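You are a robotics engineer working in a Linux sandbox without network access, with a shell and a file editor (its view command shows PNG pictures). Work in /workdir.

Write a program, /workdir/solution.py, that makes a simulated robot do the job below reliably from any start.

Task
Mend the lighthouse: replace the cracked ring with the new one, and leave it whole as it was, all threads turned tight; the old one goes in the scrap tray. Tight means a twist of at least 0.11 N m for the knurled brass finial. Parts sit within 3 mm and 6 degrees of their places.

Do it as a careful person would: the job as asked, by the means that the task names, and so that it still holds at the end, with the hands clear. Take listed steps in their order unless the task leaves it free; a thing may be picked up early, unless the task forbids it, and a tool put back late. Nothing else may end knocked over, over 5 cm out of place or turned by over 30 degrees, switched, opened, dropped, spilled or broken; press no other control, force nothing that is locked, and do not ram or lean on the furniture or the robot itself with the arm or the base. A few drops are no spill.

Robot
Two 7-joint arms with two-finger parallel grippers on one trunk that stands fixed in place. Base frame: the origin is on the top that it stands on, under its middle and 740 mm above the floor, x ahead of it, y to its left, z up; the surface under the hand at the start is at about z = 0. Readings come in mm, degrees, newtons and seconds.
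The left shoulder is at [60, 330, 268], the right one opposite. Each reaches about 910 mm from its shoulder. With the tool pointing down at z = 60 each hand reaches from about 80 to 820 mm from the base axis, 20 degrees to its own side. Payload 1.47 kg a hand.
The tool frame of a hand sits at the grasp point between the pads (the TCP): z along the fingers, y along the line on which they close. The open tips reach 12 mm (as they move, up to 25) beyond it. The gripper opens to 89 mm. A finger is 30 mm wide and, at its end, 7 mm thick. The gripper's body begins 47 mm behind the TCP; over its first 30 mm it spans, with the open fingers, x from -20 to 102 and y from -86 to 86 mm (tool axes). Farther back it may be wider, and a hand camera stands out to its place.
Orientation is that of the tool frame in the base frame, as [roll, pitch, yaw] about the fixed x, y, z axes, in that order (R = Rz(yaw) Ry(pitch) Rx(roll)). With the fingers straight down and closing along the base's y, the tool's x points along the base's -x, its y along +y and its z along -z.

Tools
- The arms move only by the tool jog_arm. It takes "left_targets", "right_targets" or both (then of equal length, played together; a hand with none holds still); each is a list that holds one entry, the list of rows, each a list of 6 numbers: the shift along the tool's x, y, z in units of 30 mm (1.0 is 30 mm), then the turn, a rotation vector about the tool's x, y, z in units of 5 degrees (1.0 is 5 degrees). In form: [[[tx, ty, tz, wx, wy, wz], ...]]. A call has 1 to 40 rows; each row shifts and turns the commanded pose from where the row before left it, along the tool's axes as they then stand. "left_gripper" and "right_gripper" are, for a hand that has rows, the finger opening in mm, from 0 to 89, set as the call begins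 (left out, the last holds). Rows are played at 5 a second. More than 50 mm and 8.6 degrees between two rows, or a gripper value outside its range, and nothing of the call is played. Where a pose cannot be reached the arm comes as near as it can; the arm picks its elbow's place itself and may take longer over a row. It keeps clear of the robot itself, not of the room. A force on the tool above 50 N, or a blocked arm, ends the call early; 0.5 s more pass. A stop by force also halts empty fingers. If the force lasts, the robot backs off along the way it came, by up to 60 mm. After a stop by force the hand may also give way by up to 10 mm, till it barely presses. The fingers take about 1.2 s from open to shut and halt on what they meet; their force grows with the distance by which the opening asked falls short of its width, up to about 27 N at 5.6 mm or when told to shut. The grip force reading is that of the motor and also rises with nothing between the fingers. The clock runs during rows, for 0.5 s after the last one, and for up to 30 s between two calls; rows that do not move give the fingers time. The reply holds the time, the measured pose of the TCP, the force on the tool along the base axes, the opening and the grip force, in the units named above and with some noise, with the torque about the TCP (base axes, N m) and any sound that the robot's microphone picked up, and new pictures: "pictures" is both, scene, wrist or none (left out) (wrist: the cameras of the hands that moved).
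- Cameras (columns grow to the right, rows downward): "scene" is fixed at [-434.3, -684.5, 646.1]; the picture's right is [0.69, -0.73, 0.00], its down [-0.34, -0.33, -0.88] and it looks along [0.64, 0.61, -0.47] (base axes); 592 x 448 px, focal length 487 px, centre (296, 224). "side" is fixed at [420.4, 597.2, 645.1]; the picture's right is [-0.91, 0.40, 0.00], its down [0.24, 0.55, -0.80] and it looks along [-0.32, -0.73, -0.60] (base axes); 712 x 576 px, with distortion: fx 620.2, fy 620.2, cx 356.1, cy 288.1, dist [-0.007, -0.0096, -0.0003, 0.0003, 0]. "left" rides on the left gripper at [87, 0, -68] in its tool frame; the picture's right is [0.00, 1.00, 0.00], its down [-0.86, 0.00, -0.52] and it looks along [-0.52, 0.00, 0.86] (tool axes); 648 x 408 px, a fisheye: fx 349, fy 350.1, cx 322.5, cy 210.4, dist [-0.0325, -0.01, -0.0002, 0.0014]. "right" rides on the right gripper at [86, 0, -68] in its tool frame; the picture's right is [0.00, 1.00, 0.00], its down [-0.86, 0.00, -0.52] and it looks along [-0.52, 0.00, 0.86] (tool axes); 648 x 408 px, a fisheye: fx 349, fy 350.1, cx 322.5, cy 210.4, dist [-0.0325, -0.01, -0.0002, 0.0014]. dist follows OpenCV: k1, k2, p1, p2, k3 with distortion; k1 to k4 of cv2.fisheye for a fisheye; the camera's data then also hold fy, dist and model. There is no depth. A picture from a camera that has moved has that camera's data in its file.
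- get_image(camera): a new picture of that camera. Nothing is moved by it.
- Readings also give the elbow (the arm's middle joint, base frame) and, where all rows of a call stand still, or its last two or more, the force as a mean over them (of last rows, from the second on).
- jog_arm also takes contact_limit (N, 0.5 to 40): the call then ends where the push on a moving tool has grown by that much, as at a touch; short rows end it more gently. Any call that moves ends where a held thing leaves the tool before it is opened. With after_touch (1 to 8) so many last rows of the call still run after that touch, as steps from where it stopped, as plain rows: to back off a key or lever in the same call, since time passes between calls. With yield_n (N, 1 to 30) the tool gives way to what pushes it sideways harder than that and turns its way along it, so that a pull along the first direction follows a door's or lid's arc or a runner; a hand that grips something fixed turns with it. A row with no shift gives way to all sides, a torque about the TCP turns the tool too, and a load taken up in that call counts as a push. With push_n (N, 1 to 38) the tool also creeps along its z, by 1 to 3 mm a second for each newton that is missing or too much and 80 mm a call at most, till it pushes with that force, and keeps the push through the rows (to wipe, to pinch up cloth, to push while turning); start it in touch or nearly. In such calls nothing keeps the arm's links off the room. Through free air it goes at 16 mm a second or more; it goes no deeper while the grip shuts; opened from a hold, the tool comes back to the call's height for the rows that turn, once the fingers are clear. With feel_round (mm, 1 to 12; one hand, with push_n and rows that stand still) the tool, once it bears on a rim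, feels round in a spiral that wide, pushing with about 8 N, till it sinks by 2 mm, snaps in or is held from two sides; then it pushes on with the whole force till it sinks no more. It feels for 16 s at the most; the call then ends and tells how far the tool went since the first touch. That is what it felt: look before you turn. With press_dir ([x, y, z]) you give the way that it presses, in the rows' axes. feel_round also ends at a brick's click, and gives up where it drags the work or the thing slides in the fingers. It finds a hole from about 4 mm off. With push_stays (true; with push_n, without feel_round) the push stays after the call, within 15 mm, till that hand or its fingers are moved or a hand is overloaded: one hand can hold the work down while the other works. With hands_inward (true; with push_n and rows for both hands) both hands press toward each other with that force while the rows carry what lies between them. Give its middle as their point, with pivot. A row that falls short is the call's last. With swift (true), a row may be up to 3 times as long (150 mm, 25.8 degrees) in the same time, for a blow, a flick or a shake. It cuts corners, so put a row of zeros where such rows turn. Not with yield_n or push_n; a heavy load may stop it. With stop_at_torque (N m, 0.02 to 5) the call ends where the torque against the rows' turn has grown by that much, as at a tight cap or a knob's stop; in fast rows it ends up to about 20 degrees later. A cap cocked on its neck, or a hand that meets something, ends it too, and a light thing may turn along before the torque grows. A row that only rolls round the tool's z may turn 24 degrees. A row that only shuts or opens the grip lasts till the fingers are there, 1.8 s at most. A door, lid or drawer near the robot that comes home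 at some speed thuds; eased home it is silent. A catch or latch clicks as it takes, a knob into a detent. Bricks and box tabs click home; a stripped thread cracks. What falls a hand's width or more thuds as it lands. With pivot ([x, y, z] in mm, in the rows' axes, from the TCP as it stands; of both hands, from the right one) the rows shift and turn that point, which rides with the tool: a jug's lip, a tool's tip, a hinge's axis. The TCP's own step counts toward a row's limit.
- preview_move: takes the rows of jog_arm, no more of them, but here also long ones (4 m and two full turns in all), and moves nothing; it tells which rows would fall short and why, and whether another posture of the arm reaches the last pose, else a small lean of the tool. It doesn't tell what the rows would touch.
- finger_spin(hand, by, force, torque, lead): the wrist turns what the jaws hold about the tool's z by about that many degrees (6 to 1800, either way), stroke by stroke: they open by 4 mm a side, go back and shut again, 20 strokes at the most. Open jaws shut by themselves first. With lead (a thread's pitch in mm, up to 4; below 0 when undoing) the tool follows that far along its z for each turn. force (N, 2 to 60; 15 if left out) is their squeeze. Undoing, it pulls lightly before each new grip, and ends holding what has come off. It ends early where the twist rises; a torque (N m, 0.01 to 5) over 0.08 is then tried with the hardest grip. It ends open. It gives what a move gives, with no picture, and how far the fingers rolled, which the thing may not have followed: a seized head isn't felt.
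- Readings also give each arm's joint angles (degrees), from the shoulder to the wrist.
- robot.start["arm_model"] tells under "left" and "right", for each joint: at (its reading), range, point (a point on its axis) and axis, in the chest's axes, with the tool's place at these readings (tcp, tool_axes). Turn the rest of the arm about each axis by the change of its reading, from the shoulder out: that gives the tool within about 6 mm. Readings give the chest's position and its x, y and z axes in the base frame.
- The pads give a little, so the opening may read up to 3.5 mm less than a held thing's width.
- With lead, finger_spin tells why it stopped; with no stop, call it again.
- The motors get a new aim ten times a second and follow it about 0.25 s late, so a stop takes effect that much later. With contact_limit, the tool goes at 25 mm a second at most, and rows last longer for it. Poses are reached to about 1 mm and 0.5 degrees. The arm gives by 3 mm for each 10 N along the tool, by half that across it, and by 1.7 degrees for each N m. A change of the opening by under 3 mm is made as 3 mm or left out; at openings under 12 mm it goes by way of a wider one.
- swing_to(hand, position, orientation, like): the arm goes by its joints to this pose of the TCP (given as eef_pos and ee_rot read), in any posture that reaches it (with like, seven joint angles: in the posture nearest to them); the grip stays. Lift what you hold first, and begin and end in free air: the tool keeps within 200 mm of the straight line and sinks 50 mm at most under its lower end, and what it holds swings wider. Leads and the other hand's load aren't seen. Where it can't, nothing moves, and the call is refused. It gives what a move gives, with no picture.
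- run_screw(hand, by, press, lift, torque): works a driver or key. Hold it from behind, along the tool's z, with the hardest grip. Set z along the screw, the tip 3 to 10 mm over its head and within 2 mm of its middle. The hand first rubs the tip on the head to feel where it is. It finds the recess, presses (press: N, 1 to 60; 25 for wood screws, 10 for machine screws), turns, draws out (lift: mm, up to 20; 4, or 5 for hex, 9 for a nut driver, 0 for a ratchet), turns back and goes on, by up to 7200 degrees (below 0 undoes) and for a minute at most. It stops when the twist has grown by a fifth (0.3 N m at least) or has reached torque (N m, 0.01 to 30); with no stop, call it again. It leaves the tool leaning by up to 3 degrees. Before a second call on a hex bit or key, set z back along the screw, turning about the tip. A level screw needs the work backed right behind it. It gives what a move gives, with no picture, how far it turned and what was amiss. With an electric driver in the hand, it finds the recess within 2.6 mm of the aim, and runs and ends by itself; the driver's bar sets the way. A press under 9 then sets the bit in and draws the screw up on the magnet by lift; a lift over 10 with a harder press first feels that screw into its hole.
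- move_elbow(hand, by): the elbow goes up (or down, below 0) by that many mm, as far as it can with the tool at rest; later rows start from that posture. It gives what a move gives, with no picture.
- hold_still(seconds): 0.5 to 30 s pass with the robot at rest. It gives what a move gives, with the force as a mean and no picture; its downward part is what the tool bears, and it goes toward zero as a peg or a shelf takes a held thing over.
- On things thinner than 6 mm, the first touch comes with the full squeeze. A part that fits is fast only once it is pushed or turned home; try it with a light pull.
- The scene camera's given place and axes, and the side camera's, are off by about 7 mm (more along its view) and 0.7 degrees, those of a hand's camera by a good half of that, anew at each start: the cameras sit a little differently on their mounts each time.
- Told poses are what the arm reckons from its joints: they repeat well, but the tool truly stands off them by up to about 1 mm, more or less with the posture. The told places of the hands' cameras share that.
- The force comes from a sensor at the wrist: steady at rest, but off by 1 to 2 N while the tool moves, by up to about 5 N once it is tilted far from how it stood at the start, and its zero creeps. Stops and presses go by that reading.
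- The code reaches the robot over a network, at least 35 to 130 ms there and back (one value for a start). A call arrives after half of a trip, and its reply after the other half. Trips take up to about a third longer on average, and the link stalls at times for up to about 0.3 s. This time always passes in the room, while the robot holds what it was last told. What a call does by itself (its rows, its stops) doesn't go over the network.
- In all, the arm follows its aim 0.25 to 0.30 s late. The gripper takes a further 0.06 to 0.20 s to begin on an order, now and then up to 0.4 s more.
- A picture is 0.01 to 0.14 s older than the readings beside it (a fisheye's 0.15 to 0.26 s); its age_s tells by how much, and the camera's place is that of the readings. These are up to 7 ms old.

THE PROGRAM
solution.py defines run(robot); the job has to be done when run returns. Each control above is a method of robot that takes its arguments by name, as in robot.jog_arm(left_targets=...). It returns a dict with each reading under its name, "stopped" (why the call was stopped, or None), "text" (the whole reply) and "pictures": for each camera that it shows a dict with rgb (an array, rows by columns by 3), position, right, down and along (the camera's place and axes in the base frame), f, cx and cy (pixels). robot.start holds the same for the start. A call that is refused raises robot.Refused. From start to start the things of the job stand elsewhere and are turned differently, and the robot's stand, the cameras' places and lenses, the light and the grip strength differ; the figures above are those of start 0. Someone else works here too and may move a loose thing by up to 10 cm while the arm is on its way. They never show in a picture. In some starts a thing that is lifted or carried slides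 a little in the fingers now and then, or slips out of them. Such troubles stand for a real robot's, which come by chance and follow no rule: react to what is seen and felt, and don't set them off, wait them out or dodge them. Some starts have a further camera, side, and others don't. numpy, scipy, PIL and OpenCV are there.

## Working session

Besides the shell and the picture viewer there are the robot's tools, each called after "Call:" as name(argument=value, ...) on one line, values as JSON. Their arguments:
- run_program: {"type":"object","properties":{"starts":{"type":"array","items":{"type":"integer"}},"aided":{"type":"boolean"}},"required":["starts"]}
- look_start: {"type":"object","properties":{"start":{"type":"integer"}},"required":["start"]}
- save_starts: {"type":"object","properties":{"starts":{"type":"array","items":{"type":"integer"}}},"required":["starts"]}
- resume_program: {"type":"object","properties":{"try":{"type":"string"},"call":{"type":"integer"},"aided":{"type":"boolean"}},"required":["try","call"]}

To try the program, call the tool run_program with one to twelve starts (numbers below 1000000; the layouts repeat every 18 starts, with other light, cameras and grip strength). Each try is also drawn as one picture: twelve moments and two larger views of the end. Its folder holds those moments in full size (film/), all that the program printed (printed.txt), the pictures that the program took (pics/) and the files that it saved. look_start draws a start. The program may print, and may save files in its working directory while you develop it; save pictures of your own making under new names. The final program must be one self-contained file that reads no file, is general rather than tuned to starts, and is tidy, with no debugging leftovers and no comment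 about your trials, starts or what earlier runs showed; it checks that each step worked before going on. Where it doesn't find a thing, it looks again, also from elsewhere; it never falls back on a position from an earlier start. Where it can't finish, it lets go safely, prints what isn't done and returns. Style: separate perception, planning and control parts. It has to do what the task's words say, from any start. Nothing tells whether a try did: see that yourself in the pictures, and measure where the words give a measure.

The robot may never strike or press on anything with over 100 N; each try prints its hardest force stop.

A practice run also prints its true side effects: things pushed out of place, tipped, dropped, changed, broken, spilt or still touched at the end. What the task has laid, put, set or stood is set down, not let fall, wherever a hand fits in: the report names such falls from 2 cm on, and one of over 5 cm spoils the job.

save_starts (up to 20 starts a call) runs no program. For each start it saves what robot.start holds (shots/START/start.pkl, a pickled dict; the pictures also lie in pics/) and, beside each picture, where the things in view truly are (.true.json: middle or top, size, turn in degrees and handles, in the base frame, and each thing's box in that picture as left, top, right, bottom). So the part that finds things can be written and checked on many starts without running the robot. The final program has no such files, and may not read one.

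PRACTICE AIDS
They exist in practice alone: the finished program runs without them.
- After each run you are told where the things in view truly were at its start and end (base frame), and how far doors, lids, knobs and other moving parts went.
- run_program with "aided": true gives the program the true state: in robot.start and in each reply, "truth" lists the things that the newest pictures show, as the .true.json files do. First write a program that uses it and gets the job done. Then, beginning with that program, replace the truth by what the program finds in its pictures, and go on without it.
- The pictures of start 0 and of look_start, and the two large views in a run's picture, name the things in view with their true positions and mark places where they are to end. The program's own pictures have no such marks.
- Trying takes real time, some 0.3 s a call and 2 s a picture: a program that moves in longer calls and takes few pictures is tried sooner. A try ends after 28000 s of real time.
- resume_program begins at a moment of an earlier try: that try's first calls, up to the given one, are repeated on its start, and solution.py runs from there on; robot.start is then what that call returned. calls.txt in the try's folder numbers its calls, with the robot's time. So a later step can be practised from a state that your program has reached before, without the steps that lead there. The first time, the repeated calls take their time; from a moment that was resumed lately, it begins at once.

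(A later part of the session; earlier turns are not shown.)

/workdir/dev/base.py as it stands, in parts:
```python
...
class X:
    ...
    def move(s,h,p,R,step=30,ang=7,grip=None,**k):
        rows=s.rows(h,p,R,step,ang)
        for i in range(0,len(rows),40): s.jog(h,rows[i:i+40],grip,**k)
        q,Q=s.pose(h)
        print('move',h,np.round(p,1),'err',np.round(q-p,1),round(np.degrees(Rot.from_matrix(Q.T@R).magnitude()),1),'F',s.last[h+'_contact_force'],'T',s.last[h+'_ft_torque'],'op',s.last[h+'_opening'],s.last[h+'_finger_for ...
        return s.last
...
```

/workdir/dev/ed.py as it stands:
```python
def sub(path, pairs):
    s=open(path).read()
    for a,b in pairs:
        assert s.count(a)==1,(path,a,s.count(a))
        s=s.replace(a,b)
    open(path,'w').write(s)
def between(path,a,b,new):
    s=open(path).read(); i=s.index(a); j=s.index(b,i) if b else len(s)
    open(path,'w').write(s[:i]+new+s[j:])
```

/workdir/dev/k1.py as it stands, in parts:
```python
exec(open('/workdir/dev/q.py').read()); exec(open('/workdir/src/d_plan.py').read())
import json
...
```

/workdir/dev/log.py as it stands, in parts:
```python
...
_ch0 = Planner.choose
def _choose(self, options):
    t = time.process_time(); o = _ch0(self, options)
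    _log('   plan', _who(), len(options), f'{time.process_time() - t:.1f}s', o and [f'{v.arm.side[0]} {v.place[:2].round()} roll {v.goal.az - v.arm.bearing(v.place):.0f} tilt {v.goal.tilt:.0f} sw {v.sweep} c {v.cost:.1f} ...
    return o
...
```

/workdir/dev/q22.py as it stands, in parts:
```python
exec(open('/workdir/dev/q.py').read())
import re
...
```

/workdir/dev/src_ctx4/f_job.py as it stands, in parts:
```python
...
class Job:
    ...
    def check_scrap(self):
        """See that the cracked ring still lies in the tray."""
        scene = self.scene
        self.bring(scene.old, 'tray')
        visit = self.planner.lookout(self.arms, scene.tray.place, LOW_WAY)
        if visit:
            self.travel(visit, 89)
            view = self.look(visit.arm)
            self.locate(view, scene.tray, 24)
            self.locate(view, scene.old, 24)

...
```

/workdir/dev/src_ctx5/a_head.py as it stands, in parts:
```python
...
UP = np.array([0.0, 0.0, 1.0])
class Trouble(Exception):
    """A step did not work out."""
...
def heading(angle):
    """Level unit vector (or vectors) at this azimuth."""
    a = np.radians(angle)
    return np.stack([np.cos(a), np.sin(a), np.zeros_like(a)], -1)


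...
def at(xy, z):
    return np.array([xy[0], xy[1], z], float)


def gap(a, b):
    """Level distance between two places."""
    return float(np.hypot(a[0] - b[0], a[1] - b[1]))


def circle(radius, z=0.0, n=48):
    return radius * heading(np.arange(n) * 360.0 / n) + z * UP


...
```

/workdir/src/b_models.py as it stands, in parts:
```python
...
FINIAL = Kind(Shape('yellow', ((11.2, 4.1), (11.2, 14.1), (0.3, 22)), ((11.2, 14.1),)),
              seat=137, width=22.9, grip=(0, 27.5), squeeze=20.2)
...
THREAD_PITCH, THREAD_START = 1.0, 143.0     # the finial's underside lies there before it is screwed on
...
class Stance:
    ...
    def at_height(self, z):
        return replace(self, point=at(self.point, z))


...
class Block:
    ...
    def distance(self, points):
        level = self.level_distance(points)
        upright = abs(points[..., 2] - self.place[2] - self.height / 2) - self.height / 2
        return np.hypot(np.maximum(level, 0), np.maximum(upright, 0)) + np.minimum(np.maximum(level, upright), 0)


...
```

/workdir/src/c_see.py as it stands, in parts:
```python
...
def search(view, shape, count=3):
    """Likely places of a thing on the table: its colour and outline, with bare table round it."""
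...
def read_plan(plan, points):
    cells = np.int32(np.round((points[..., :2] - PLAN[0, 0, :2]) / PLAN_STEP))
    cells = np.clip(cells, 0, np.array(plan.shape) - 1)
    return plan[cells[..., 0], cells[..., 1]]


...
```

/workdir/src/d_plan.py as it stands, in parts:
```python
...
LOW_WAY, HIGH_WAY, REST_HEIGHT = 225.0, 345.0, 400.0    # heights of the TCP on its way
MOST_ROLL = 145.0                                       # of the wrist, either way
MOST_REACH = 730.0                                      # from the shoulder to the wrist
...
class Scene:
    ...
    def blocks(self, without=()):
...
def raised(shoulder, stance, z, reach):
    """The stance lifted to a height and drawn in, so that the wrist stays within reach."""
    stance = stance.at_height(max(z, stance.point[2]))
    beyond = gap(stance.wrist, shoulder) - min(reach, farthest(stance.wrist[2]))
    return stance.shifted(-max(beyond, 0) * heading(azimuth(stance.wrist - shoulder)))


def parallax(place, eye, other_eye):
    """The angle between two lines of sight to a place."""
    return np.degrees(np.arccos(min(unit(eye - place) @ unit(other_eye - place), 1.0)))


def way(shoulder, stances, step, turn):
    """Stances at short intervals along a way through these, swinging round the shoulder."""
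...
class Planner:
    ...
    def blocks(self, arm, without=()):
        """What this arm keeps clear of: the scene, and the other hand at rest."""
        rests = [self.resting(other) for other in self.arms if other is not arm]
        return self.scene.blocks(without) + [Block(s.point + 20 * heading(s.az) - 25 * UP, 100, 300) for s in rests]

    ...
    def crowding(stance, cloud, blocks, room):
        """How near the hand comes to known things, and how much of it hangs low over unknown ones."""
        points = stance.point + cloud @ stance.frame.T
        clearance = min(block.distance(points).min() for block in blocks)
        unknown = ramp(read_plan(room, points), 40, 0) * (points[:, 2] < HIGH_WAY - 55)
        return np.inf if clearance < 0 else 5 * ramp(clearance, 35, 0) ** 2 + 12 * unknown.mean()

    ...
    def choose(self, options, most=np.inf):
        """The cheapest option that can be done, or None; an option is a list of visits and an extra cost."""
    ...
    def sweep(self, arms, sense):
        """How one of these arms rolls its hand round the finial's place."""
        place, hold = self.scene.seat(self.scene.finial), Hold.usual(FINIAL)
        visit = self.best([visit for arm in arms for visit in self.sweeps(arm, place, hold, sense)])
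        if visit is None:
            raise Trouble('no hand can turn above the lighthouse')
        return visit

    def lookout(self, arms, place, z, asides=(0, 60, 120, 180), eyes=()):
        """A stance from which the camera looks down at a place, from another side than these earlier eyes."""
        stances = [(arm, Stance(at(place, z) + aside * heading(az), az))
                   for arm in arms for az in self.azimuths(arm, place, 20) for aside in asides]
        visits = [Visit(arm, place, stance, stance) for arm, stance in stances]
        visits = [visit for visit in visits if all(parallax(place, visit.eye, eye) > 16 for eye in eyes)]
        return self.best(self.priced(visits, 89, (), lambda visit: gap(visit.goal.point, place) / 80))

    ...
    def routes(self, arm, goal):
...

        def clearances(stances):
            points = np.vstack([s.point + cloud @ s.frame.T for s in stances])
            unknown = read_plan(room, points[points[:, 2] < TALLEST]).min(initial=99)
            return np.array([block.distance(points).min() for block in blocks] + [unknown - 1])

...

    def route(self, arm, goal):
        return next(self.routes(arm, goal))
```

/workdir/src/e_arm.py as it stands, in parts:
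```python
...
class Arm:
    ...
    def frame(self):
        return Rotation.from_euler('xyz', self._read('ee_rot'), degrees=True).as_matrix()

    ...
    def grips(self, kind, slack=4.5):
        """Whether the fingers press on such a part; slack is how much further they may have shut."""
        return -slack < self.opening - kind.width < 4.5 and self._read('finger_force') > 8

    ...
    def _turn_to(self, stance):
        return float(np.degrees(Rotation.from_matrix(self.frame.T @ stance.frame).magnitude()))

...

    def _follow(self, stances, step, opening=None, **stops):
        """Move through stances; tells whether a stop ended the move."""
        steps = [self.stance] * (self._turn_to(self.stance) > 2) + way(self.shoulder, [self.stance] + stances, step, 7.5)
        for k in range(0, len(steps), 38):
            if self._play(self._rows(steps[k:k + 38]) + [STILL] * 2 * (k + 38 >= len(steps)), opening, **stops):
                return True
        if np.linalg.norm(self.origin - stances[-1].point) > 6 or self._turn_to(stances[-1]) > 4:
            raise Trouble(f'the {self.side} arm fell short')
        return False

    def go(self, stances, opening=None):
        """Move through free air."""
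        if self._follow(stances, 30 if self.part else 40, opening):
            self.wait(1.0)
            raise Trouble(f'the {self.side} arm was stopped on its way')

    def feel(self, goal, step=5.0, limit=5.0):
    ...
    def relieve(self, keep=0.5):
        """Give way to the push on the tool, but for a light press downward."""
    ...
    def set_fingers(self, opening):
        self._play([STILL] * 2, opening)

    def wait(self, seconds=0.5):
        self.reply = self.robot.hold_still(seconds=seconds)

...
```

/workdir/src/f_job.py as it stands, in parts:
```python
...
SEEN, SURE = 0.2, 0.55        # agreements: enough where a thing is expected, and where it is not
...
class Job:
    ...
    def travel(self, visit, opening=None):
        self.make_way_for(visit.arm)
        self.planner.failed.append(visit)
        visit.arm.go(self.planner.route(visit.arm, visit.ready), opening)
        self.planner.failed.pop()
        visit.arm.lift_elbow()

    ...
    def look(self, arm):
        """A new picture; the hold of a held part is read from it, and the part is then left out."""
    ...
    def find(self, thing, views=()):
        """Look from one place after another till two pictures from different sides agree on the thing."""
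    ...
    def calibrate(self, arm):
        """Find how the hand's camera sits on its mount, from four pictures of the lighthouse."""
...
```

```bash
cd /workdir && cat src/f_job.py
```

```text
# ======================================================================================
# Control: the job
# ======================================================================================

SEEN, SURE = 0.2, 0.55        # agreements: enough where a thing is expected, and where it is not
ATTEMPTS = 8                  # for each step
WRINGING = ((0.09, 45), (0.125, 21), (0.15, 15), (0.15, 15))    # N m, and the turn within which each is due


class Job:
    """Does the steps in their order. Each step looks, acts and checks, and can be taken up again."""

    def __init__(self, robot):
        self.robot = robot
        self.arms = [Arm(robot, side) for side in SHOULDERS]
        self.scene = Scene()
        self.planner = Planner(self.scene, self.arms, self.can_do)
        self.window_yaw = None    # of the cracked ring as it sat
        self.reseated = []        # parts that were taken off again because they sat high
        self.tight = False

    def steps(self):
        scene = self.scene
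        return [(self.survey,)] \
            + [(self.bring, part, 'table') for part in reversed(scene.upper)] \
            + [(self.bring, scene.old, 'tray')] \
            + [(self.bring, part, 'rod') for part in [scene.new] + scene.upper] \
            + [(self.tighten,), (self.check_scrap,)]

    def attempt(self, step, *arguments):
        for _ in range(ATTEMPTS):
            try:
                self.back_off()
                return step(*arguments)
            except (Trouble, self.robot.Refused) as trouble:
                print(f'Trying again: {trouble}.')
        raise Trouble('a step failed too often')

    def unfinished(self):
        scene = self.scene
        wanted = [(scene.old, 'tray', 'in the scrap tray')] \
            + [(part, 'rod', 'on the lighthouse') for part in [scene.new] + scene.upper]
        return [f'the {part.name} is not {words}' for part, where, words in wanted if part.where != where] \
            + ([] if self.tight else ['the finial has not been tightened'])

    # ---- moving about

    def rest(self, arm):
        goal = self.planner.resting(arm)
        if np.linalg.norm(arm.origin - goal.point) > 10 or abs(arm.stance.az - goal.az) > 10:
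            routes = list(self.planner.routes(arm, goal))
            arm.go(next(filter(arm.reaches, routes), routes[0]))
            arm.lift_elbow()

    def make_way_for(self, arm):
        for other in self.arms:
            if other is not arm:
                self.rest(other)

    def can_do(self, visit):
        self.make_way_for(visit.arm)
        stances = self.planner.route(visit.arm, visit.ready) + visit.stances()[1:]
        return visit.arm.reaches(stances + [stances[-1].at_height(max(LOW_WAY, visit.ready.point[2]))])

    def travel(self, visit, opening=None):
        self.make_way_for(visit.arm)
        self.planner.failed.append(visit)
        visit.arm.go(self.planner.route(visit.arm, visit.ready), opening)
        self.planner.failed.pop()
        visit.arm.lift_elbow()

    def back_off(self):
        """Bring a hand that is in among things back to free air; it lets go of what it has not taken."""
        for arm in self.arms:
            if arm.way_out is not None:
                if arm.part is None:
                    arm.set_fingers(max(arm.opening + 12, 36))
                self.come_out(arm)

    def come_out(self, arm):
        if arm.part and gap(arm.origin, self.scene.rock.place) < 25:
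            arm.relieve()
            if not arm.slide(arm.way_out.point[2], 5.0):
                raise Trouble(f'the {arm.part.name} does not come off the rod')
        else:
            arm.go([replace(arm.stance, point=arm.way_out.point)])
        arm.way_out = None

    # ---- looking

    def look(self, arm):
        """A new picture; the hold of a held part is read from it, and the part is then left out."""
        view = arm.look()
        if arm.part:
            hold, score = fit_held(view, arm.part.shape, arm.hold)
            if score > 0.3:
                arm.hold = hold
            view.hide(arm.part.shape, *arm.hold.pose(view.origin, view.frame))
        elif arm.origin[2] > 150:
            self.scene.table.add(view)
        return view

    def locate(self, view, thing, reach=16.0):
        """Renew the place of a thing from a picture that should show it; returns how far it has moved."""
        seen = fit_upright(view, thing.shape, thing.place, reach)
        moved = gap(seen.place, thing.place)
        if seen.score < (SEEN if moved < 3 else SURE):
            if cover(view, thing.shape, thing.place) > 0.7 or hidden(view.position, thing.place):
                return 0.0
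            thing.where = 'lost'
            raise Trouble(f'the {thing.name} is not where it was')
        thing.place = seen.place
        if thing is self.scene.tray:
            thing.yaw = seen.yaw
        return moved

    def find(self, thing, views=()):
        """Look from one place after another till two pictures from different sides agree on the thing."""
        around = [] if thing.place is None else [thing.place + 70 * heading(a) for a in (0, 120, 240)]
        spots = around + [at((300, y), 0) for y in (0, 260, -260, 520, -520)]
        views, hints = list(views), []
        taken = self.scene.blocks([thing] + ([] if thing.kind is None else [self.scene.tray]))
        for _ in range(16):
            while spots and not views:
                visit = self.planner.lookout(self.arms, spots.pop(0), HIGH_WAY)
                if visit:
                    self.travel(visit, None if visit.arm.part else 89)
                    views.append(self.look(visit.arm))
            if not views:
                break
            view = views.pop(0)
            for seen in search(view, thing.shape):
                if seen.score < SURE or min(block.distance(seen.place + 10 * UP) for block in taken) < 10:
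                    continue
                if any(gap(seen.place, place) < 35 and gap(view.position, eye) > 60 for place, eye in hints):
                    thing.where, thing.place = 'table', seen.place
                    thing.yaw = seen.yaw if thing.kind is None else thing.yaw
                    return
                hints.append((seen.place, view.position))
                spots.insert(0, seen.place + 60 * unit(at(seen.place - view.position, 0)))
        raise Trouble(f'the {thing.name} is nowhere to be seen')

    def find_on_rod(self, part):
        """Whether a part that went missing over the rod has slid down it."""
        rock = self.scene.rock
        if part.kind is None or part.place is None or gap(part.place, rock.place) > 25:
            return False
        visit = self.planner.lookout(self.arms, rock.place, 200, (0, 35))
        if visit:
            self.travel(visit, 89)
            view = self.look(visit.arm)
            self.locate(view, rock)
            if fit_on_rod(view, part.shape, rock.place, part.kind.seat).score > 0.35:
                part.where = 'rod'
        return part.where == 'rod'

    def survey(self):
        """Bring both hands to rest and find the lighthouse, the tray and the new ring."""
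        scene = self.scene
        leftward = sum(arm.origin[1] for arm in self.arms) > 0
        for arm in self.arms if leftward else self.arms[::-1]:
            self.rest(arm)
        views = [self.look(arm) for arm in self.arms]
        for thing in (scene.rock, scene.tray, scene.new):
            if thing.where == 'lost':
                self.find(thing, views)
        visit = self.planner.lookout(self.arms, scene.rock.place, HIGH_WAY)
        if visit:
            self.travel(visit)
            self.locate(self.look(visit.arm), scene.rock, 30)

    def calibrate(self, arm):
        """Find how the hand's camera sits on its mount, from four pictures of the lighthouse."""
        visit = self.planner.sweep([arm], +1)
        first = visit.ready.at_height(200)
        stops = [self.planner.lookout([arm], self.scene.rock.place, 310)] \
            + [replace(visit, ready=replace(first, az=first.az + share * visit.sweep)) for share in (0, 1, 0.5)]
        views = []
        for stop in filter(None, stops):
            self.travel(stop, 89)
            views.append(self.look(arm))
        stack = [part.kind for part in self.scene.stack()]
        self.scene.rock.where = 'lost'
        self.scene.rock.place = calibrate(views, self.scene.rock.place, stack[-2:] if FINIAL in stack else stack[-1:])
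        self.scene.rock.where = 'table'

    def read_windows(self, ring):
        """The yaw of a ring's windows, from as many sides as it takes to be sure."""
        votes, sides = np.zeros(90), []
        for _ in range(4):
            place = self.scene.place_of(ring)
            visit = self.planner.lookout(self.arms, place, 185 if ring.where == 'rod' else 130, (35, 70), sides)
            if visit is None:
                break
            self.travel(visit, 89)
            view = self.look(visit.arm)
            self.locate(view, self.scene.rock if ring.where == 'rod' else ring)
            votes += window_votes(view, self.scene.place_of(ring))
            sides.append(visit.goal.az)
            if window_yaw(votes) is not None:
                return window_yaw(votes)
        print(f'The windows of the {ring.name} could not be made out.')
        return 0.0

    # ---- taking and putting

    def bring(self, part, where):
        """Get a part onto the table, into the tray or onto the rod, from wherever it is."""
        scene = self.scene
        for _ in range(6):
            if part.where == where:
                return
            arm = next((arm for arm in self.arms if arm.part is part), None)
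            lost = [thing for thing in (scene.rock, scene.tray, part) if thing.where == 'lost']
            if lost:
                if not self.find_on_rod(lost[0]):
                    self.find(lost[0])
            elif arm is None:
                self.fetch(part, where)
            else:
                visit = None if where == 'table' or arm.relaying else self.planner.put(arm, part, where)
                if visit is None:
                    self.set_down(self.planner.park(arm, part, for_both=where != 'table'), 'table')
                    part.relays += where != 'table'
                elif where == 'tray':
                    self.set_down(visit, where)
                else:
                    self.thread_on(visit)
        if part.where != where:
            raise Trouble(f'the {part.name} has not got to its place')

    def fetch(self, part, where):
        scene = self.scene
        if part is scene.old and self.window_yaw is None:
            self.window_yaw = self.read_windows(part)
        visit, relaying = self.planner.pick(part, where)
        if part is scene.new and not relaying:
            part.yaw = self.read_windows(part) - self.window_yaw
            visit, relaying = self.planner.pick(part, where)
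        if not visit.arm.camera.calibrated:
            self.calibrate(visit.arm)
        visit.arm.relaying = relaying
        self.take(visit, part)

    def sight(self, view, part):
        """Where a part that is about to be taken stands."""
        if part.where != 'rod':
            self.locate(view, part)
            return part.place
        self.locate(view, self.scene.rock)
        seen = fit_on_rod(view, part.shape, self.scene.rock.place, part.kind.seat)
        if seen.score < 0.25:
            part.where, part.place = 'lost', self.scene.rock.place
            raise Trouble(f'the {part.name} is not on the lighthouse')
        raised = seen.place[2] - part.kind.seat
        return self.scene.seat(part) + (raised * UP if raised > 1.5 else 0)

    def take(self, visit, part):
        """Go down round a part, grip it and lift it clear."""
        arm, kind = visit.arm, part.kind
        self.travel(visit, kind.width + kind.spare)
        place = self.sight(self.look(arm), part)
        if gap(place, visit.place) > 25:
            raise Trouble(f'the {part.name} has been moved')
        visit = make_visit(arm, place, part.where, visit.hold, visit.goal.az, visit.sweep)
        self.go_in(visit)
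        if part.where != 'rod':
            self.locate(self.look(arm), part, 8)
            place = part.place
        if visit.sweep:
            hold = self.unscrew(visit)
        else:
            arm.trim(visit.hold.stance(place, visit.goal.az))
            hold = Hold((place - arm.origin) @ arm.frame * [1, 0, 1], visit.hold.tilt)
            arm.set_fingers(0)
            if not arm.grips(kind):
                raise Trouble(f'the fingers missed the {part.name}')
        arm.part, arm.hold, arm.taken_at = part, hold, arm.stance.az
        part.where = 'hand'
        self.come_out(arm)

    def go_in(self, visit):
        """From ready to the goal, slowly wherever the hand may touch something."""
        arm = visit.arm
        arm.trim(visit.ready, 2.0)
        arm.way_out = visit.ready
        if arm.feel(visit.goal) and arm.origin[2] > visit.goal.point[2] + 2.5:
            self.planner.failed.append(visit)
            raise Trouble('the hand touched something on its way down')

    def let_go(self, arm, where, wider):
        arm.set_fingers(arm.part_with(where).kind.width + wider)
        self.come_out(arm)

    def set_down(self, visit, where):
        """Stand the held part on the table or in the tray."""
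        arm, part, scene, place = visit.arm, visit.arm.part, self.scene, visit.place
        self.travel(visit)
        view = self.look(arm)
        if where == 'tray':
            if self.locate(view, scene.tray, 24) > 30:
                raise Trouble('the tray has been moved')
            place = at(scene.tray.place, TRAY_FLOOR)
        elif shows_something(view, place, 50):
            scene.shunned.append(Block(place, 30, 30))
            raise Trouble('the spot on the table is taken')
        visit = make_visit(arm, place, where, arm.hold, visit.goal.az)
        self.go_in(replace(visit, goal=visit.goal.shifted(7 * UP)))
        if not arm.feel(visit.goal.shifted(-8 * UP), 1.2, 2.5):
            raise Trouble(f'the {part.name} met nothing to stand on')
        arm.relieve()
        self.let_go(arm, where, 11 if where == 'tray' else 16)
        self.locate(self.look(arm), part)

    def thread_on(self, visit):
        """Lower the held part over the rod onto its seat; the finial is screwed down."""
        arm, part, scene = visit.arm, visit.arm.part, self.scene
        self.travel(visit)
        for nudge in [np.zeros(3)] * 2 + list(circle(2.0, n=6)):
            if not nudge.any():
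                self.aim(arm, part, visit.goal.az)
            above = arm.hold.stance(at(scene.rock.place + nudge, ROD_TOP + 5), visit.goal.az)
            arm.way_out = above.shifted(19 * UP)
            arm.trim(above)
            arm.slide(above.point[2] - 17, 1.2, 4.0)
            depth = ROD_TOP - arm.hold.pose(arm.origin, arm.frame)[0][2]
            if depth > (1.5 if visit.sweep else 8):
                break
            self.come_out(arm)
        else:
            raise Trouble(f'the {part.name} does not go onto the rod')
        if visit.sweep:
            arm.part_with('rod')
            arm.roll(visit.sweep, THREAD_PITCH * visit.sweep / 360, stop_at_torque=0.1)
            arm.set_fingers(FINIAL.width + 13)
            self.come_out(arm)
            return
        seated = arm.hold.stance(scene.seat(part), visit.goal.az).point[2]
        if not (arm.slide(seated + 7, 5.0) and not arm.slide(seated - 6, 1.2, 6.0) and arm.origin[2] < seated + 4):
            raise Trouble(f'the {part.name} does not come down on its seat')
        self.let_go(arm, 'rod', part.kind.spare)
        if self.sight(self.look(arm), part)[2] > part.kind.seat + 3 and part not in self.reseated:
            self.reseated.append(part)
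            self.fetch(part, 'rod')
            raise Trouble(f'the {part.name} did not look seated')

    def aim(self, arm, part, az):
        """Hover over the rod till a picture shows the held part upright above it."""
        for _ in range(3):
            self.locate(self.look(arm), self.scene.rock)
            if arm.relaying:
                raise Trouble(f'the {part.name} has slid in the fingers')
            ready = make_visit(arm, self.scene.seat(part), 'rod', arm.hold, az).ready
            if gap(ready.point, arm.origin) < 4 and abs(ready.tilt - arm.stance.tilt) < 3:
                return
            arm.go([ready])

    def check_scrap(self):
        """See that the cracked ring still lies in the tray."""
        scene = self.scene
        self.bring(scene.old, 'tray')
        visit = self.planner.lookout(self.arms, scene.tray.place, LOW_WAY, (0, 50))
        if visit:
            self.travel(visit, 89)
            view = self.look(visit.arm)
            self.locate(view, scene.tray, 24)
            self.locate(view, scene.old, 24)

    # ---- the finial

    def roll_back(self, arm, goal):
        """Let go of the finial and bring the open hand round to where the next stroke begins."""
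        if arm.opening < FINIAL.width + 8 or abs(goal.az - arm.stance.az) > 3:
            rise = goal.point[2] - arm.origin[2] + arm.push[2] / PUSH_STIFFNESS
            arm.roll(goal.az - arm.stance.az, rise, FINIAL.width + 12)
        arm.trim(goal, 1.1)

    def stroke(self, arm, angle, **settings):
        """Grip the finial and turn it, never pulling, which would turn the lighthouse along.

        Tells whether a stop ended the turn.
        """
        stopped = arm.roll(angle, min(0.0, THREAD_PITCH * angle / 360), 0, **settings)
        if not arm.grips(FINIAL):
            arm.set_fingers(0)
        if not arm.grips(FINIAL):
            raise Trouble('the fingers missed the finial')
        return stopped

    def unscrew(self, visit):
        """Undo the finial stroke by stroke till it can be lifted; returns its hold."""
        arm = visit.arm
        lead = THREAD_PITCH * visit.sweep / 360
        for z in visit.place[2] + np.arange(0, 9.5, lead):
            self.roll_back(arm, visit.hold.stance(at(visit.place, min(z, THREAD_START)), visit.goal.az))
            self.stroke(arm, visit.sweep)
            if z + lead > THREAD_START - 0.1:
                arm.relieve()
                hold = Hold((at(visit.place, THREAD_START) - arm.origin) @ arm.frame * [1, 0, 1], 0.0)
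                if arm.slide(arm.origin[2] + 7, 1.0, 4.0):
                    return hold
        raise Trouble('the finial does not come off')

    def tighten(self):
        """Run the finial down its thread till it bears, then turn it tight."""
        scene, finial = self.scene, self.scene.finial
        self.bring(finial, 'rod')
        if scene.rock.where == 'lost':
            self.find(scene.rock)
        visit = self.planner.sweep([arm for arm in self.arms if arm.camera.calibrated], -1)
        arm = visit.arm
        self.travel(visit, FINIAL.width + 12)
        self.sight(self.look(arm), finial)
        visit = make_visit(arm, scene.seat(finial) - UP, 'rod', visit.hold, visit.goal.az, visit.sweep)
        self.go_in(visit)
        twist = turns = 0.0
        while turns < 8 and not twist:
            self.roll_back(arm, visit.goal)
            bears = self.stroke(arm, visit.sweep, stop_at_torque=0.06)
            turns += max(visit.goal.az - arm.stance.az, 45) / 360
            if bears:
                twist = self.wring(arm, visit.goal)
        arm.set_fingers(FINIAL.width + 12)
        self.come_out(arm)
        if self.sight(self.look(arm), finial)[2] > FINIAL.seat + 2.5:
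            raise Trouble('the finial has not come down on the roof')
        if twist <= TIGHT:
            raise Trouble('the finial does not get tight')
        print(f'The finial bore a twist of {twist} N m.')
        self.tight = True

    def wring(self, arm, goal):
        """Turn the finial on slowly against rising torques; returns the greatest that it bore."""
        borne = 0.0
        for torque, angle in WRINGING:
            self.roll_back(arm, goal)
            if not self.stroke(arm, -angle, step=1.5, stop_at_torque=torque):
                return borne
            borne = torque
        # The hand springs back after a stop, so the last turn has none.
        self.roll_back(arm, goal)
        self.stroke(arm, -10, step=2.5)
        return borne

    def wind_up(self):
        """Set down whatever a hand still holds and bring both hands clear."""
        for arm in self.arms:
            try:
                if arm.part and arm.way_out and gap(arm.origin, self.scene.rock.place) < 25:
                    self.let_go(arm, 'rod', arm.part.kind.spare)
                if arm.part:
                    self.attempt(self.bring, arm.part, 'table')
                self.attempt(self.rest, arm)
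            except (Trouble, self.robot.Refused) as trouble:
                print(f'The {arm.side} hand could not be brought to rest: {trouble}.')


def run(robot):
    job = Job(robot)
    try:
        for step in job.steps():
            job.attempt(*step)
    except Trouble as trouble:
        print(f'Giving up: {trouble}.')
    job.wind_up()
    missing = job.unfinished()
    print('Not done: ' + '; '.join(missing) + '.' if missing else 'The lighthouse is mended.')
```

```bash
cd /workdir && cat dev/log.py; echo ------; cat dev/k2.py; echo ------; cat dev/ed.py; cat build.sh; cat dev/sum.py; cat dev/q.py
```

```text
# ---------------- dev logging ----------------
import pickle, sys, time, traceback
_L = open('log.txt', 'w', buffering=1); _S = {'n': 0, 'truth': {}, 'job': None}
np.set_printoptions(suppress=True, precision=1, linewidth=200)
_TN = {'red': ('new ring', 'cracked ring'), 'dark': ('railed gallery',), 'green': ('lighthouse roof',), 'blue': ('lighthouse rock',), 'grey': ('mayak scrap',)}
def _log(*a): print(*a, file=_L)
def _who(k=2): return '<'.join(f.name for f in traceback.extract_stack()[::-1][k:k + 4] if not f.name.startswith('_') and f.name not in ('attempt', 'do', 'run'))
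def _true(shape, near):
    names = _TN.get(shape.colour) or (('lighthouse lantern',) if shape.framed else ('knurled brass finial',))
    out = []
    for n in names:
        t = _S['truth'].get(n)
        if t:
            p = np.array(t.get('centre', t.get('top')), float)
            p[2] = 0 if shape.colour in ('blue', 'grey') else p[2] - shape.height / 2
            out.append((np.linalg.norm(p - near), p, t))
    return min(out, key=lambda o: o[0])[1:] if out else (None, None)
class _Robot:
    def __init__(s, r): s._r = r; s.start = r.start; s.Refused = r.Refused; s.n = 0
    def __getattr__(s, name):
        f = getattr(s._r, name)
        def call(**k):
            r = f(**k); s.n += 1
            if name == 'get_image':
                _S['truth'] = {t['name']: t for t in r.get('truth') or []}; _S['pic'] = r['pictures'][k['camera']]
            elif name == 'preview_move':
                if 'fall short' in r['text']: _log(s.n, '  preview no:', r['text'].replace('\n', ' ')[:150])
            elif name != 'hold_still' or 'look' not in _who():
                h = 'left' if 'left_targets' in k else 'right' if 'right_targets' in k else k.get('hand', _S.get('h')); _S['h'] = h
                extra = [l for l in r['text'].split('\n') if not l.startswith(('left', 'right', 'chest', 't:', 'truth'))]
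                _log(s.n, r['t'], h[0], _who(), r[h + '_eef_pos'], r[h + '_ee_rot'], 'F', r[h + '_contact_force'], 'T', r[h + '_ft_torque'][2], 'op', r[h + '_opening'], r[h + '_finger_force'], 'J', np.int32(r[h + '_joint angles']).tolist(), 'E', np.int32(np.array(r[h + '_elbow'])[:2] - SHOULDERS[h][:2]).tolist(), (r['stopped'] or '')[:70], *[e[:110] for e in extra if 'sound' in e or 'thud' in e or 'hear' in e or 'micro' in e])
            return r
        return call
_look0 = Arm.look
def _look(self):
    v = _look0(self); c = self.camera
    pic = dict(_S['pic']); pic['rgb'] = cv2.imencode('.png', v.rgb)[1]
    pickle.dump(dict(pic=pic, pose=(v.origin, v.told_frame), opening=self.opening, truth=list(_S['truth'].values()), tag=_who(), side=self.side, cam=(c.place, c.axes, c.lean, c.tint), part=self.part and self.part.name, hold=self.part and (self.hold.offset, self.hold.tilt)), open(f"shot_{_S['n']:03d}.pkl", 'wb'))
    _log('PIC', _S['n'], _who()); _S['n'] += 1
    return v
Arm.look = _look
_fu0, _fh0, _wy0 = fit_upright, fit_held, window_yaw
def fit_upright(view, shape, near, *a, **k):
    s = _fu0(view, shape, near, *a, **k)
    if sys._getframe(1).f_code.co_name != 'search' or s.score > 0.5:
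        p, t = _true(shape, s.place)
        _log('   fit', shape.colour, s.place, f'{s.score:.2f} moved {gap(s.place, near):.1f}', '' if p is None else f"err {s.place - p} tilt {t.get('tilt')} yaw {t.get('yaw')}")
    return s
def fit_held(view, shape, last):
    h, s = _fh0(view, shape, last)
    o = h.pose(view.origin, view.frame)[0]; p, t = _true(shape, o)
    _log('   held', shape.colour, h.offset, f'{h.tilt:.1f} score {s:.2f} change', h.offset - last.offset, '' if p is None else f"err {(o - p) @ view.frame} tilt {t.get('tilt')} yaw {t.get('yaw')}")
    return h, s
def window_yaw(votes):
    y = _wy0(votes); _log('   windows', y, votes.max().round(3), votes[abs(wrap(np.arange(90) - np.argmax(votes), 90)) > 15].max().round(3)); return y
_fr0 = fit_on_rod
def fit_on_rod(view, shape, foot, lowest):
    s = _fr0(view, shape, foot, lowest); p, t = _true(shape, s.place)
    _log('   onrod', shape.colour, s.place, f'{s.score:.2f}', '' if p is None else f"err {s.place - p} tilt {t.get('tilt')} yaw {t.get('yaw')}")
    return s
_ch0 = Planner.choose
def _choose(self, options):
    t = time.process_time(); o = _ch0(self, options)
    _log('   plan', _who(), len(options), f'{time.process_time() - t:.1f}s', o and [f'{v.arm.side[0]} {v.place[:2].round()} roll {v.goal.az - v.arm.bearing(v.place):.0f} tilt {v.goal.tilt:.0f} sw {v.sweep} c {v.cost:.1f}+{self.posture_cost(v):.1f}' for v in o[0]], o and o[1])
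    return o
Planner.choose = _choose
RESUME = None
_steps0 = Job.steps
class _P(pickle.Pickler):
    def persistent_id(s, o):
        if isinstance(o, _Robot): return 'robot'
        if isinstance(o, type) and globals().get(o.__name__) is o: return o.__name__
        if isinstance(o, (Kind, Shape)): return next((n for n in ('RING', 'GALLERY', 'LANTERN', 'ROOF', 'FINIAL', 'SEA', 'TRAY') if globals()[n] is o), None) or next(n + '.shape' for n in ('RING', 'GALLERY', 'LANTERN', 'ROOF', 'FINIAL') if globals()[n].shape is o)
        if isinstance(o, dict) and 'text' in o: return 'reply'
def _steps(self):
    first = 0
    if RESUME:
        u = pickle.Unpickler(open(f'/workdir/runs/{RESUME[0]}/state_{RESUME[1]:02d}.pkl', 'rb'))
        u.persistent_load = lambda k: self.robot if k == 'robot' else self.robot.start if k == 'reply' else eval(k)
        self.__dict__.update(u.load()); self.planner = Planner(self.scene, self.arms, self.can_do); first = RESUME[1]
    for k, step in list(enumerate(_steps0(self)))[first:]:
        _log('STEP', k, step[0].__name__, *[getattr(a, 'name', a) for a in step[1:]], 'after call', self.robot.n)
        _P(open(f'state_{k:02d}.pkl', 'wb')).dump({a: b for a, b in self.__dict__.items() if a not in ('planner', 'robot')})
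        yield step
Job.steps = _steps
_run0, _print0 = run, print
def print(*a, **k):
    _print0(*a, **k)
    if 'file' not in k: _print0('PRINT', *a, file=_L)
def run(robot):
    t = time.time(); r = _Robot(robot)
    if RESUME: r.start = dict(robot.hold_still(seconds=0.5), pictures={h: robot.get_image(camera=h)['pictures'][h] for h in SHOULDERS})
    try: _run0(r)
    finally: print('calls', r.n, 'pics', _S['n'], 'real', round(time.time() - t))
------
import sys,time,glob; sys.path.insert(0,'/workdir')
for f in sorted(glob.glob('/workdir/src/[a-f]_*.py')): exec(open(f).read())
from tools import truth, load
np.set_printoptions(suppress=True,precision=1,linewidth=200)
TR={0:(106,160,-55),1:(200,200,-90),2:(107,-166,0),10:(70,156,0),6:(210,540,-85),8:(175,476,-85),7:(200,200,0),5:(206,245,-118)}
class R: pass
def place(arm,st):
    j=arm.chain.follow(arm.joints,way(arm.shoulder,[arm.stance,st],40,7.5))[0][-1]
    p,_,o,f=arm.chain.pose(j); h=arm.side
    arm.reply=dict(arm.reply); arm.reply.update({h+'_eef_pos':o,h+'_ee_rot':Rotation.from_matrix(f).as_euler('xyz',degrees=True),h+'_joint angles':j,h+'_elbow':p[3]})
def show(v,pl): return f'{v.arm.side[0]} {v.place[:2]} roll {v.goal.az - v.arm.bearing(v.place):.0f} tilt {v.goal.tilt:.0f} sw {v.sweep} c {v.cost:.1f}+{pl.posture_cost(v):.1f}'
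for s in map(int,sys.argv[1:]):
    r=R(); r.start=load(s); job=Job(r); sc=job.scene; T=truth(s); pl=job.planner; pl.can_do=lambda v: True
    sc.rock.place=at(T.get('lighthouse rock',{'centre':(190,-100)})['centre'],0); sc.rock.where='table'
    sc.new.place=at(T['new ring']['centre'],0); sc.new.where='table'
    sc.tray.place=at(TR[s],0); sc.tray.yaw=TR[s][2]; sc.tray.where='table'
    L=T['leaflet']; sc.table.bare=np.float32((Block(at(L['centre'],0),10,200,(210,96),L['yaw']).level_distance(PLAN)>0)&(PLAN[...,0]<620))
    for a in job.arms: place(a,pl.resting(a))
    ch=pl.choose
    def choose(o):
        t=time.time(); x=ch(o); print('     ',len(o),f'{time.time()-t:.1f}s',x and [show(v,pl) for v in x[0]],x and x[1]); return x
    pl.choose=choose
    print('== layout',s,sc.rock.place,sc.new.place)
    pl.lookout(job.arms,sc.rock.place,345)
    for part,where in ((sc.finial,'table'),(sc.upper[0],'table'),(sc.old,'tray'),(sc.new,'rod')):
        print(part.name,end='')
        if part is sc.old:
            for p in sc.upper: p.where='lost'
        try: v,relay=pl.pick(part,where)
        except Trouble as t: print(t); continue
        v.arm.camera.calibrated=True
        if part is sc.old: part.where='lost'
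------

def sub(path, pairs):
    s=open(path).read()
    for a,b in pairs:
        assert s.count(a)==1,(path,a,s.count(a))
        s=s.replace(a,b)
    open(path,'w').write(s)
def between(path,a,b,new):
    s=open(path).read(); i=s.index(a); j=s.index(b,i) if b else len(s)
    open(path,'w').write(s[:i]+new+s[j:])
#!/bin/bash
cd /workdir
python3 - "$@" <<'P'
import glob,sys
s='\n\n\n'.join(open(f).read().strip('\n') for f in sorted(glob.glob('src/[a-z]_*.py')))+'\n'
for extra in sys.argv[1:]: s+=open(f'dev/{extra}.py').read()
open('solution.py','w').write(s)
compile(s,'solution.py','exec')
print(len(s.split('\n')),'lines')
P
import sys,glob,re
for f in sorted(glob.glob(f'/workdir/runs/{sys.argv[1]}_start*/log.txt'),key=lambda f:int(re.findall(r'start(\d+)',f)[0])):
    L=open(f).read().split('\n'); n=int(re.findall(r'start(\d+)',f)[0])
    print(n,'L',n%18,[l[6:].replace('Trying again: ','')[:60] for l in L if l.startswith('PRINT')], 'thud' if any('thud' in l for l in L) else '')
import sys,time; sys.path.insert(0,'/workdir')
import glob
for f in sorted(glob.glob('/workdir/src/[a-c]_*.py')): exec(open(f).read())
from tools import shots, truth, sheet, load
np.set_printoptions(suppress=True,precision=2,linewidth=200)
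def cam(d): return Camera(d['pic'],*d['pose'])
def mk(d,c=None): return View(d['pic']['rgb'],c or cam(d),*d['pose'],d['opening'])
def tru(d): return {t['name']:t for t in d['truth']}
NAMES={'new ring':RING,'cracked ring':RING,'railed gallery':GALLERY,'lighthouse lantern':LANTERN,'lighthouse roof':ROOF,'knurled brass finial':FINIAL}
def draw(v,shape,o,f,img=None,k=3):
    if img is None: img=cv2.resize(v.rgb,None,fx=k,fy=k,interpolation=cv2.INTER_CUBIC)
    t=outline(v,shape,o,f,True)
    for p in v.project(o+t.points@f.T): cv2.circle(img,tuple(np.int32(np.round((p+.5)*k-.5))),1,(255,0,255),-1)
    return img
def crop(v,img,P,w=110,k=3):
    x,y=np.int32(v.project(P)); img=cv2.copyMakeBorder(img,w*k,w*k,w*k,w*k,0)
    return img[y*k:(y+2*w)*k,x*k:(x+2*w)*k]
def paint(v):
    out=np.zeros(v.rgb.shape,np.float32)
    for c,col in dict(red=(255,0,0),yellow=(255,255,0),green=(0,255,0),blue=(0,80,255),dark=(200,0,255),grey=(0,160,160)).items(): out+=v.mask(c)[...,None]*col
    out+=v.table()[...,None]*[150,150,130]
    out+=(1-v.clear)[...,None]*[60,30,30]
    return np.uint8(np.clip(out,0,255))
import pickle
def shot(run,n):
    d=pickle.load(open(f'/workdir/runs/{run}/shot_{n:03d}.pkl','rb'))
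    d['pic']['rgb']=cv2.imdecode(d['pic']['rgb'],1)
    c=cam(d); c.place,c.axes,c.lean,c.tint=d['cam']
    return d,mk(d,c)
```

```bash
cd /workdir && cat > /tmp/e1.py <<'EOF'
import sys; sys.path.insert(0,'/workdir/dev')
from ed import *
sub('src/d_plan.py',[
("""MOST_ROLL = 145.0 ""","""TALLEST = 290.0                                         # unknown things are taken to be this tall
MOST_ROLL = 145.0 """),
("(points[:, 2] < HIGH_WAY - 55)","(points[:, 2] < TALLEST)"),
])
between('src/d_plan.py',"        def clearances(stances):","    def route(self",'''        def swept(stances):
            return np.vstack([s.point + cloud @ s.frame.T for s in way(arm.shoulder, stances, 25, 15)])

        def clearances(points):
            return np.array([block.distance(points).min() for block in blocks])

        wanted = np.minimum(clearances(np.vstack([swept([start]), swept([goal])])) - 3, 15)
        tight = []
        for level in (min(start.point[2], goal.point[2], LOW_WAY), 200, LOW_WAY, HIGH_WAY):
            for reach in (np.inf, 420):
                ends = [raised(arm.shoulder, end, level, reach) for end in (start, goal)]
                across = swept(ends)
                lack = 16 - read_plan(room, across[across[:, 2] < TALLEST]).min(initial=99)
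                if lack <= 0 or level == HIGH_WAY:
                    lack = max(wanted - clearances(swept([start] + ends + [goal])))
                    if lack <= 0:
                        yield ends + [goal]
                    else:
                        tight.append((lack, ends + [goal]))
        yield from (stances for _, stances in sorted(tight, key=lambda entry: entry[0]))

''')
sub('src/e_arm.py',[
('''    def _follow(self, stances, step, opening=None, **stops):
        """Move through stances; tells whether a stop ended the move."""
        steps = [self.stance] * (self._turn_to(self.stance) > 2) + way(self.shoulder, [self.stance] + stances, step, 7.5)
''','''    def _follow(self, stances, step, opening=None, **stops):
        """Move through stances; tells whether a stop ended the move."""
        straighten = [self.stance] if self._turn_to(self.stance) > 2 else []
        steps = straighten + way(self.shoulder, [self.stance] + stances, step, 7.5)
'''),
('''        """Move through free air."""
        if self._follow(stances, 30 if self.part else 40, opening):
            self.wait(1.0)
            raise Trouble(f'the {self.side} arm was stopped on its way')
''','''        """Move through free air; an arm that meets something goes back a good bit of the way it came."""
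        start = self.stance
        if self._follow(stances, 30 if self.part else 40, opening):
            self.wait(1.0)
            passed = [start] + way(self.shoulder, [start] + stances, 30, 7.5)
            k = int(np.argmin([np.linalg.norm(s.point - self.origin) + 4 * self._turn_to(s) for s in passed]))
            self._follow(passed[max(k - 8, 0):max(k, 1)][::-1], 30)
            raise Trouble(f'the {self.side} arm was stopped on its way')
'''),
])
sub('src/f_job.py',[
("""        views, hints = list(views), []
""","""        views, hints = list(views), []
"""),
("""            arm.set_fingers(0)
            if not arm.grips(kind):
""","""            arm.set_fingers(kind.squeeze)
            if not arm.grips(kind):
"""),
("""            if z + lead > THREAD_START - 0.1:
                arm.relieve()
""","""            if z + lead > THREAD_START - 0.1:
                arm.set_fingers(FINIAL.squeeze)
                arm.relieve()
"""),
("votes, sides = np.zeros(90), []","votes, eyes = np.zeros(90), []"),
("(35, 70), sides)","(35, 70), eyes)"),
("sides.append(visit.goal.az)","eyes.append(view.position)"),
("self.planner.lookout(self.arms, scene.tray.place, LOW_WAY, (0, 50))","self.planner.lookout(self.arms, scene.tray.place, LOW_WAY)"),
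("[np.zeros(3)] * 2 + list(circle(2.0, n=6)):","[np.zeros(3)] * 2 + [*circle(2.0, n=6), *circle(4.0, n=10)]:"),
])
between('src/f_job.py',"    def find(self, thing","    def find_on_rod",'''    def find(self, thing, views=()):
        """Look from one place after another till two pictures from different sides agree on the thing."""
        around = [] if thing.place is None else [thing.place + 70 * heading(a) for a in (0, 120, 240)]
        spots = [(spot, []) for spot in around + [at((300, y), 0) for y in (0, 260, -260, 520, -520)]]
        views, hints = list(views), []
        taken = self.scene.blocks([thing] + ([] if thing.kind is None else [self.scene.tray]))
        for _ in range(16):
            while spots and not views:
                spot, eyes = spots.pop(0)
                visit = self.planner.lookout(self.arms, spot, HIGH_WAY, eyes=eyes)
                if visit:
                    self.travel(visit, None if visit.arm.part else 89)
                    views.append(self.look(visit.arm))
            if not views:
                break
            view = views.pop(0)
            for seen in search(view, thing.shape):
                if seen.score < SURE or min(block.distance(seen.place + 10 * UP) for block in taken) < 10:
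                    continue
                eyes = [eye for place, eye in hints if gap(seen.place, place) < 35]
                if any(parallax(seen.place, view.position, eye) > 10 for eye in eyes):
                    thing.where, thing.place = 'table', seen.place
                    thing.yaw = seen.yaw if thing.kind is None else thing.yaw
                    return
                hints.append((seen.place, view.position))
                spots.insert(0, (seen.place, eyes + [view.position]))
        raise Trouble(f'the {thing.name} is nowhere to be seen')

''')
between('src/f_job.py',"    def calibrate(self, arm):","        views = []\n        for stop in",'''    def calibrate(self, arm):
        """Find how the hand's camera sits on its mount, from pictures of the lighthouse from all sides."""
        visit = self.planner.sweep([arm], +1)
        first = visit.ready.at_height(200)
        stops = [self.planner.lookout([arm], self.scene.rock.place, z, (aside,)) for z, aside in ((310, 0), (200, 100))] \\
            + [replace(visit, ready=replace(first, az=first.az + share * visit.sweep)) for share in (0, 1, 0.5)]
''')
sub('dev/log.py',[("def _choose(self, options):\n    t = time.process_time(); o = _ch0(self, options)","def _choose(self, options, most=np.inf):\n    t = time.process_time(); o = _ch0(self, options, most)")])
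sub('dev/k2.py',[("def choose(o):\n        t=time.time(); x=ch(o)","def choose(o,most=np.inf):\n        t=time.time(); x=ch(o,most)")])
EOF
python3 /tmp/e1.py && ./build.sh log && python3 dev/k2.py 0 1 2 5 6 7 8 10; cat dev/q22.py
```

```text
1847 lines
== layout 0 [ 140. -150.    0.] [ 93. -13.   0.]
      112 1.1s ['r [ 140. -150.] roll 0 tilt 0 sw 0.0 c 2.3+0.0'] 2.0
finial      46 1.2s ['r [ 140. -150.] roll -10 tilt 0 sw 130 c 4.7+11.9'] 62.0
gallery      58 1.4s ['r [ 140. -150.] roll 0 tilt 0 sw 0.0 c 1.9+13.9'] 60.5
cracked ring      1254 2.9s ['r [ 140. -150.] roll 140 tilt -30 sw 0.0 c 1.7+2.8', 'r [106. 160.] roll 20 tilt -30 sw 0.0 c 0.4+0.0'] 0.5
new ring      484 0.2s ['r [ 93. -13.] roll -90 tilt 20 sw 0.0 c 1.6+0.0', 'l [ 140. -150.] roll -20 tilt -30 sw 0.0 c 0.0+0.0'] 4.5
== layout 1 [ 190. -100.    0.] [136. -13.   0.]
      115 0.4s ['l [ 190. -100.] roll 0 tilt 0 sw 0.0 c 0.9+0.0'] 2.0
finial      46 0.2s ['l [ 190. -100.] roll -90 tilt 0 sw 180 c 1.5+0.0'] 62.0
gallery      58 0.0s ['l [ 190. -100.] roll 0 tilt 0 sw 0.0 c 0.9+0.0'] 60.5
cracked ring      1653 3.0s ['r [ 190. -100.] roll 140 tilt -30 sw 0.0 c 1.5+0.7', 'r [200. 200.] roll 40 tilt -30 sw 0.0 c 0.3+0.0'] 2.0
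new ring      355 0.3s ['l [136. -13.] roll 50 tilt 0 sw 0.0 c 3.5+0.0', 'l [ 190. -100.] roll 0 tilt -30 sw 0.0 c 0.1+0.0'] 4.5
== layout 2 [219. 134.   0.] [103. 112.   0.]
      113 0.8s ['r [219. 134.] roll 0 tilt 0 sw 0.0 c 1.2+0.0'] 2.0
finial      46 0.3s ['r [219. 134.] roll -90 tilt 0 sw 180 c 1.8+0.0'] 62.0
gallery      58 0.0s ['r [219. 134.] roll 0 tilt 0 sw 0.0 c 1.2+0.0'] 60.5
cracked ring      1508 2.5s ['r [219. 134.] roll 10 tilt -30 sw 0.0 c 0.0+0.0', 'l [ 107. -166.] roll -30 tilt -30 sw 0.0 c 0.6+0.0'] 4.5
new ring      1543 0.1s ['r [103. 112.] roll 60 tilt -30 sw 0.0 c 3.9+0.0', 'r [219. 134.] roll 70 tilt -30 sw 0.0 c 0.4+0.0'] 0.5
== layout 5 [ 190. -100.    0.] [246.  26.   0.]
      115 0.5s ['r [ 190. -100.] roll 0 tilt 0 sw 0.0 c 0.8+0.0'] 2.0
finial      46 0.2s ['l [ 190. -100.] roll -90 tilt 0 sw 180 c 1.5+0.0'] 62.0
gallery      58 0.0s ['l [ 190. -100.] roll 0 tilt 0 sw 0.0 c 0.9+0.0'] 60.5
cracked ring      1450 3.5s ['l [ 190. -100.] roll 0 tilt -30 sw 0.0 c 0.1+0.0', 'r [206. 245.] roll 50 tilt -30 sw 0.0 c 1.1+0.0'] 4.5
new ring      2204 0.2s ['l [246.  26.] roll -70 tilt -30 sw 0.0 c 0.5+0.0', 'l [ 190. -100.] roll 30 tilt -30 sw 0.0 c 0.1+0.0'] 0.5
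== layout 6 [240. 250.   0.] [270. 378.   0.]
      95 0.2s ['l [240. 250.] roll 0 tilt 0 sw 0.0 c 1.6+0.0'] 2.0
finial      46 1.0s ['l [240. 250.] roll -70 tilt 0 sw 180 c 3.0+11.6'] 62.0
gallery      58 1.1s ['l [240. 250.] roll 50 tilt 0 sw 0.0 c 2.1+13.5'] 60.5
cracked ring      709 1.6s ['l [240. 250.] roll -140 tilt -30 sw 0.0 c 1.8+2.3', 'l [210. 540.] roll 80 tilt -30 sw 0.0 c 0.9+0.0'] 0.5
new ring      1112 1.1s ['l [270. 378.] roll 40 tilt 20 sw 0.0 c 0.3+0.0', 'r [240. 250.] roll 20 tilt -30 sw 0.0 c 1.2+0.0'] 4.5
== layout 7 [140. -50.   0.] [232.   6.   0.]
      111 0.1s ['l [140. -50.] roll 0 tilt 0 sw 0.0 c 0.2+0.0'] 2.0
finial      46 0.1s ['l [140. -50.] roll -90 tilt 0 sw 180 c 0.8+0.0'] 62.0
gallery      58 0.0s ['l [140. -50.] roll 20 tilt 0 sw 0.0 c 0.2+0.0'] 60.5
cracked ring      1512 2.5s ['r [140. -50.] roll 130 tilt -30 sw 0.0 c 1.3+0.4', 'r [200. 200.] roll 40 tilt -30 sw 0.0 c 0.3+0.0'] 2.0
new ring      1581 0.1s ['l [232.   6.] roll -80 tilt -30 sw 0.0 c 1.3+0.0', 'l [140. -50.] roll -60 tilt -30 sw 0.0 c 0.6+0.0'] 0.5
== layout 8 [240. 150.   0.] [184. 237.   0.]
      110 0.3s ['l [240. 150.] roll 0 tilt 0 sw 0.0 c 0.9+0.0'] 2.0
finial      46 0.3s ['r [240. 150.] roll -90 tilt 0 sw 180 c 1.9+0.0'] 62.0
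gallery      58 0.0s ['r [240. 150.] roll 0 tilt 0 sw 0.0 c 1.3+0.0'] 60.5
cracked ring      841 2.0s ['r [240. 150.] roll 10 tilt -30 sw 0.0 c 0.0+0.0', 'l [175. 476.] roll 130 tilt -30 sw 0.0 c 1.6+0.6'] 4.5
new ring      705 0.7s ['l [184. 237.] roll 30 tilt 20 sw 0.0 c 5.0+1.1', 'r [240. 150.] roll 10 tilt -30 sw 0.0 c 0.0+0.0'] 6.0
== layout 10 [290. 276.   0.] [244. 142.   0.]
      72 0.3s ['l [290. 276.] roll 0 tilt 0 sw 0.0 c 0.9+0.0'] 2.0
finial      46 0.5s ['r [290. 276.] roll -90 tilt 0 sw 180 c 3.1+0.0'] 62.0
gallery      58 0.3s ['r [290. 276.] roll 0 tilt 0 sw 0.0 c 2.5+0.0'] 60.5
cracked ring      1282 0.1s ['r [290. 276.] roll 30 tilt -30 sw 0.0 c 0.6+0.0', 'r [ 70. 156.] roll 30 tilt -30 sw 0.0 c 0.8+0.0'] 0.5
new ring      2026 0.1s ['r [244. 142.] roll 30 tilt -30 sw 0.0 c 0.1+0.0', 'r [290. 276.] roll 30 tilt -30 sw 0.0 c 0.6+0.0'] 0.5
exec(open('/workdir/dev/q.py').read())
import re
# rock fit error by hand tilt, in the tool's level axes, over all logged runs
for run in sorted(glob.glob('/workdir/runs/02[67]_start*')):
    L=open(run+'/log.txt').read().split('\n'); out={}
    pose=None
    for l in L:
        m=re.match(r'\d+ [\d.]+ ([lr]) \S+ \[(.*?)\] \[(.*?)\]',l)
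        if m: pose=(m.group(1),np.array(m.group(3).split(','),float))
        if l.startswith('PIC'): tag=l.split()[2]
        m=re.match(r'\s+fit blue .*err \[(.*?)\]',l)
        if m and pose and ('take' in tag or 'aim' in tag or 'thread' in tag):
            e=np.array(m.group(1).split(),float); az=pose[1][2]
            out.setdefault((pose[0],int(round(pose[1][1]/10)*10)),[]).append([e@heading(az),e@heading(az+90)])
    print(run[-12:],'  '.join(f'{k}: {np.median(v,0).round(1)}' for k,v in sorted(out.items())))
```

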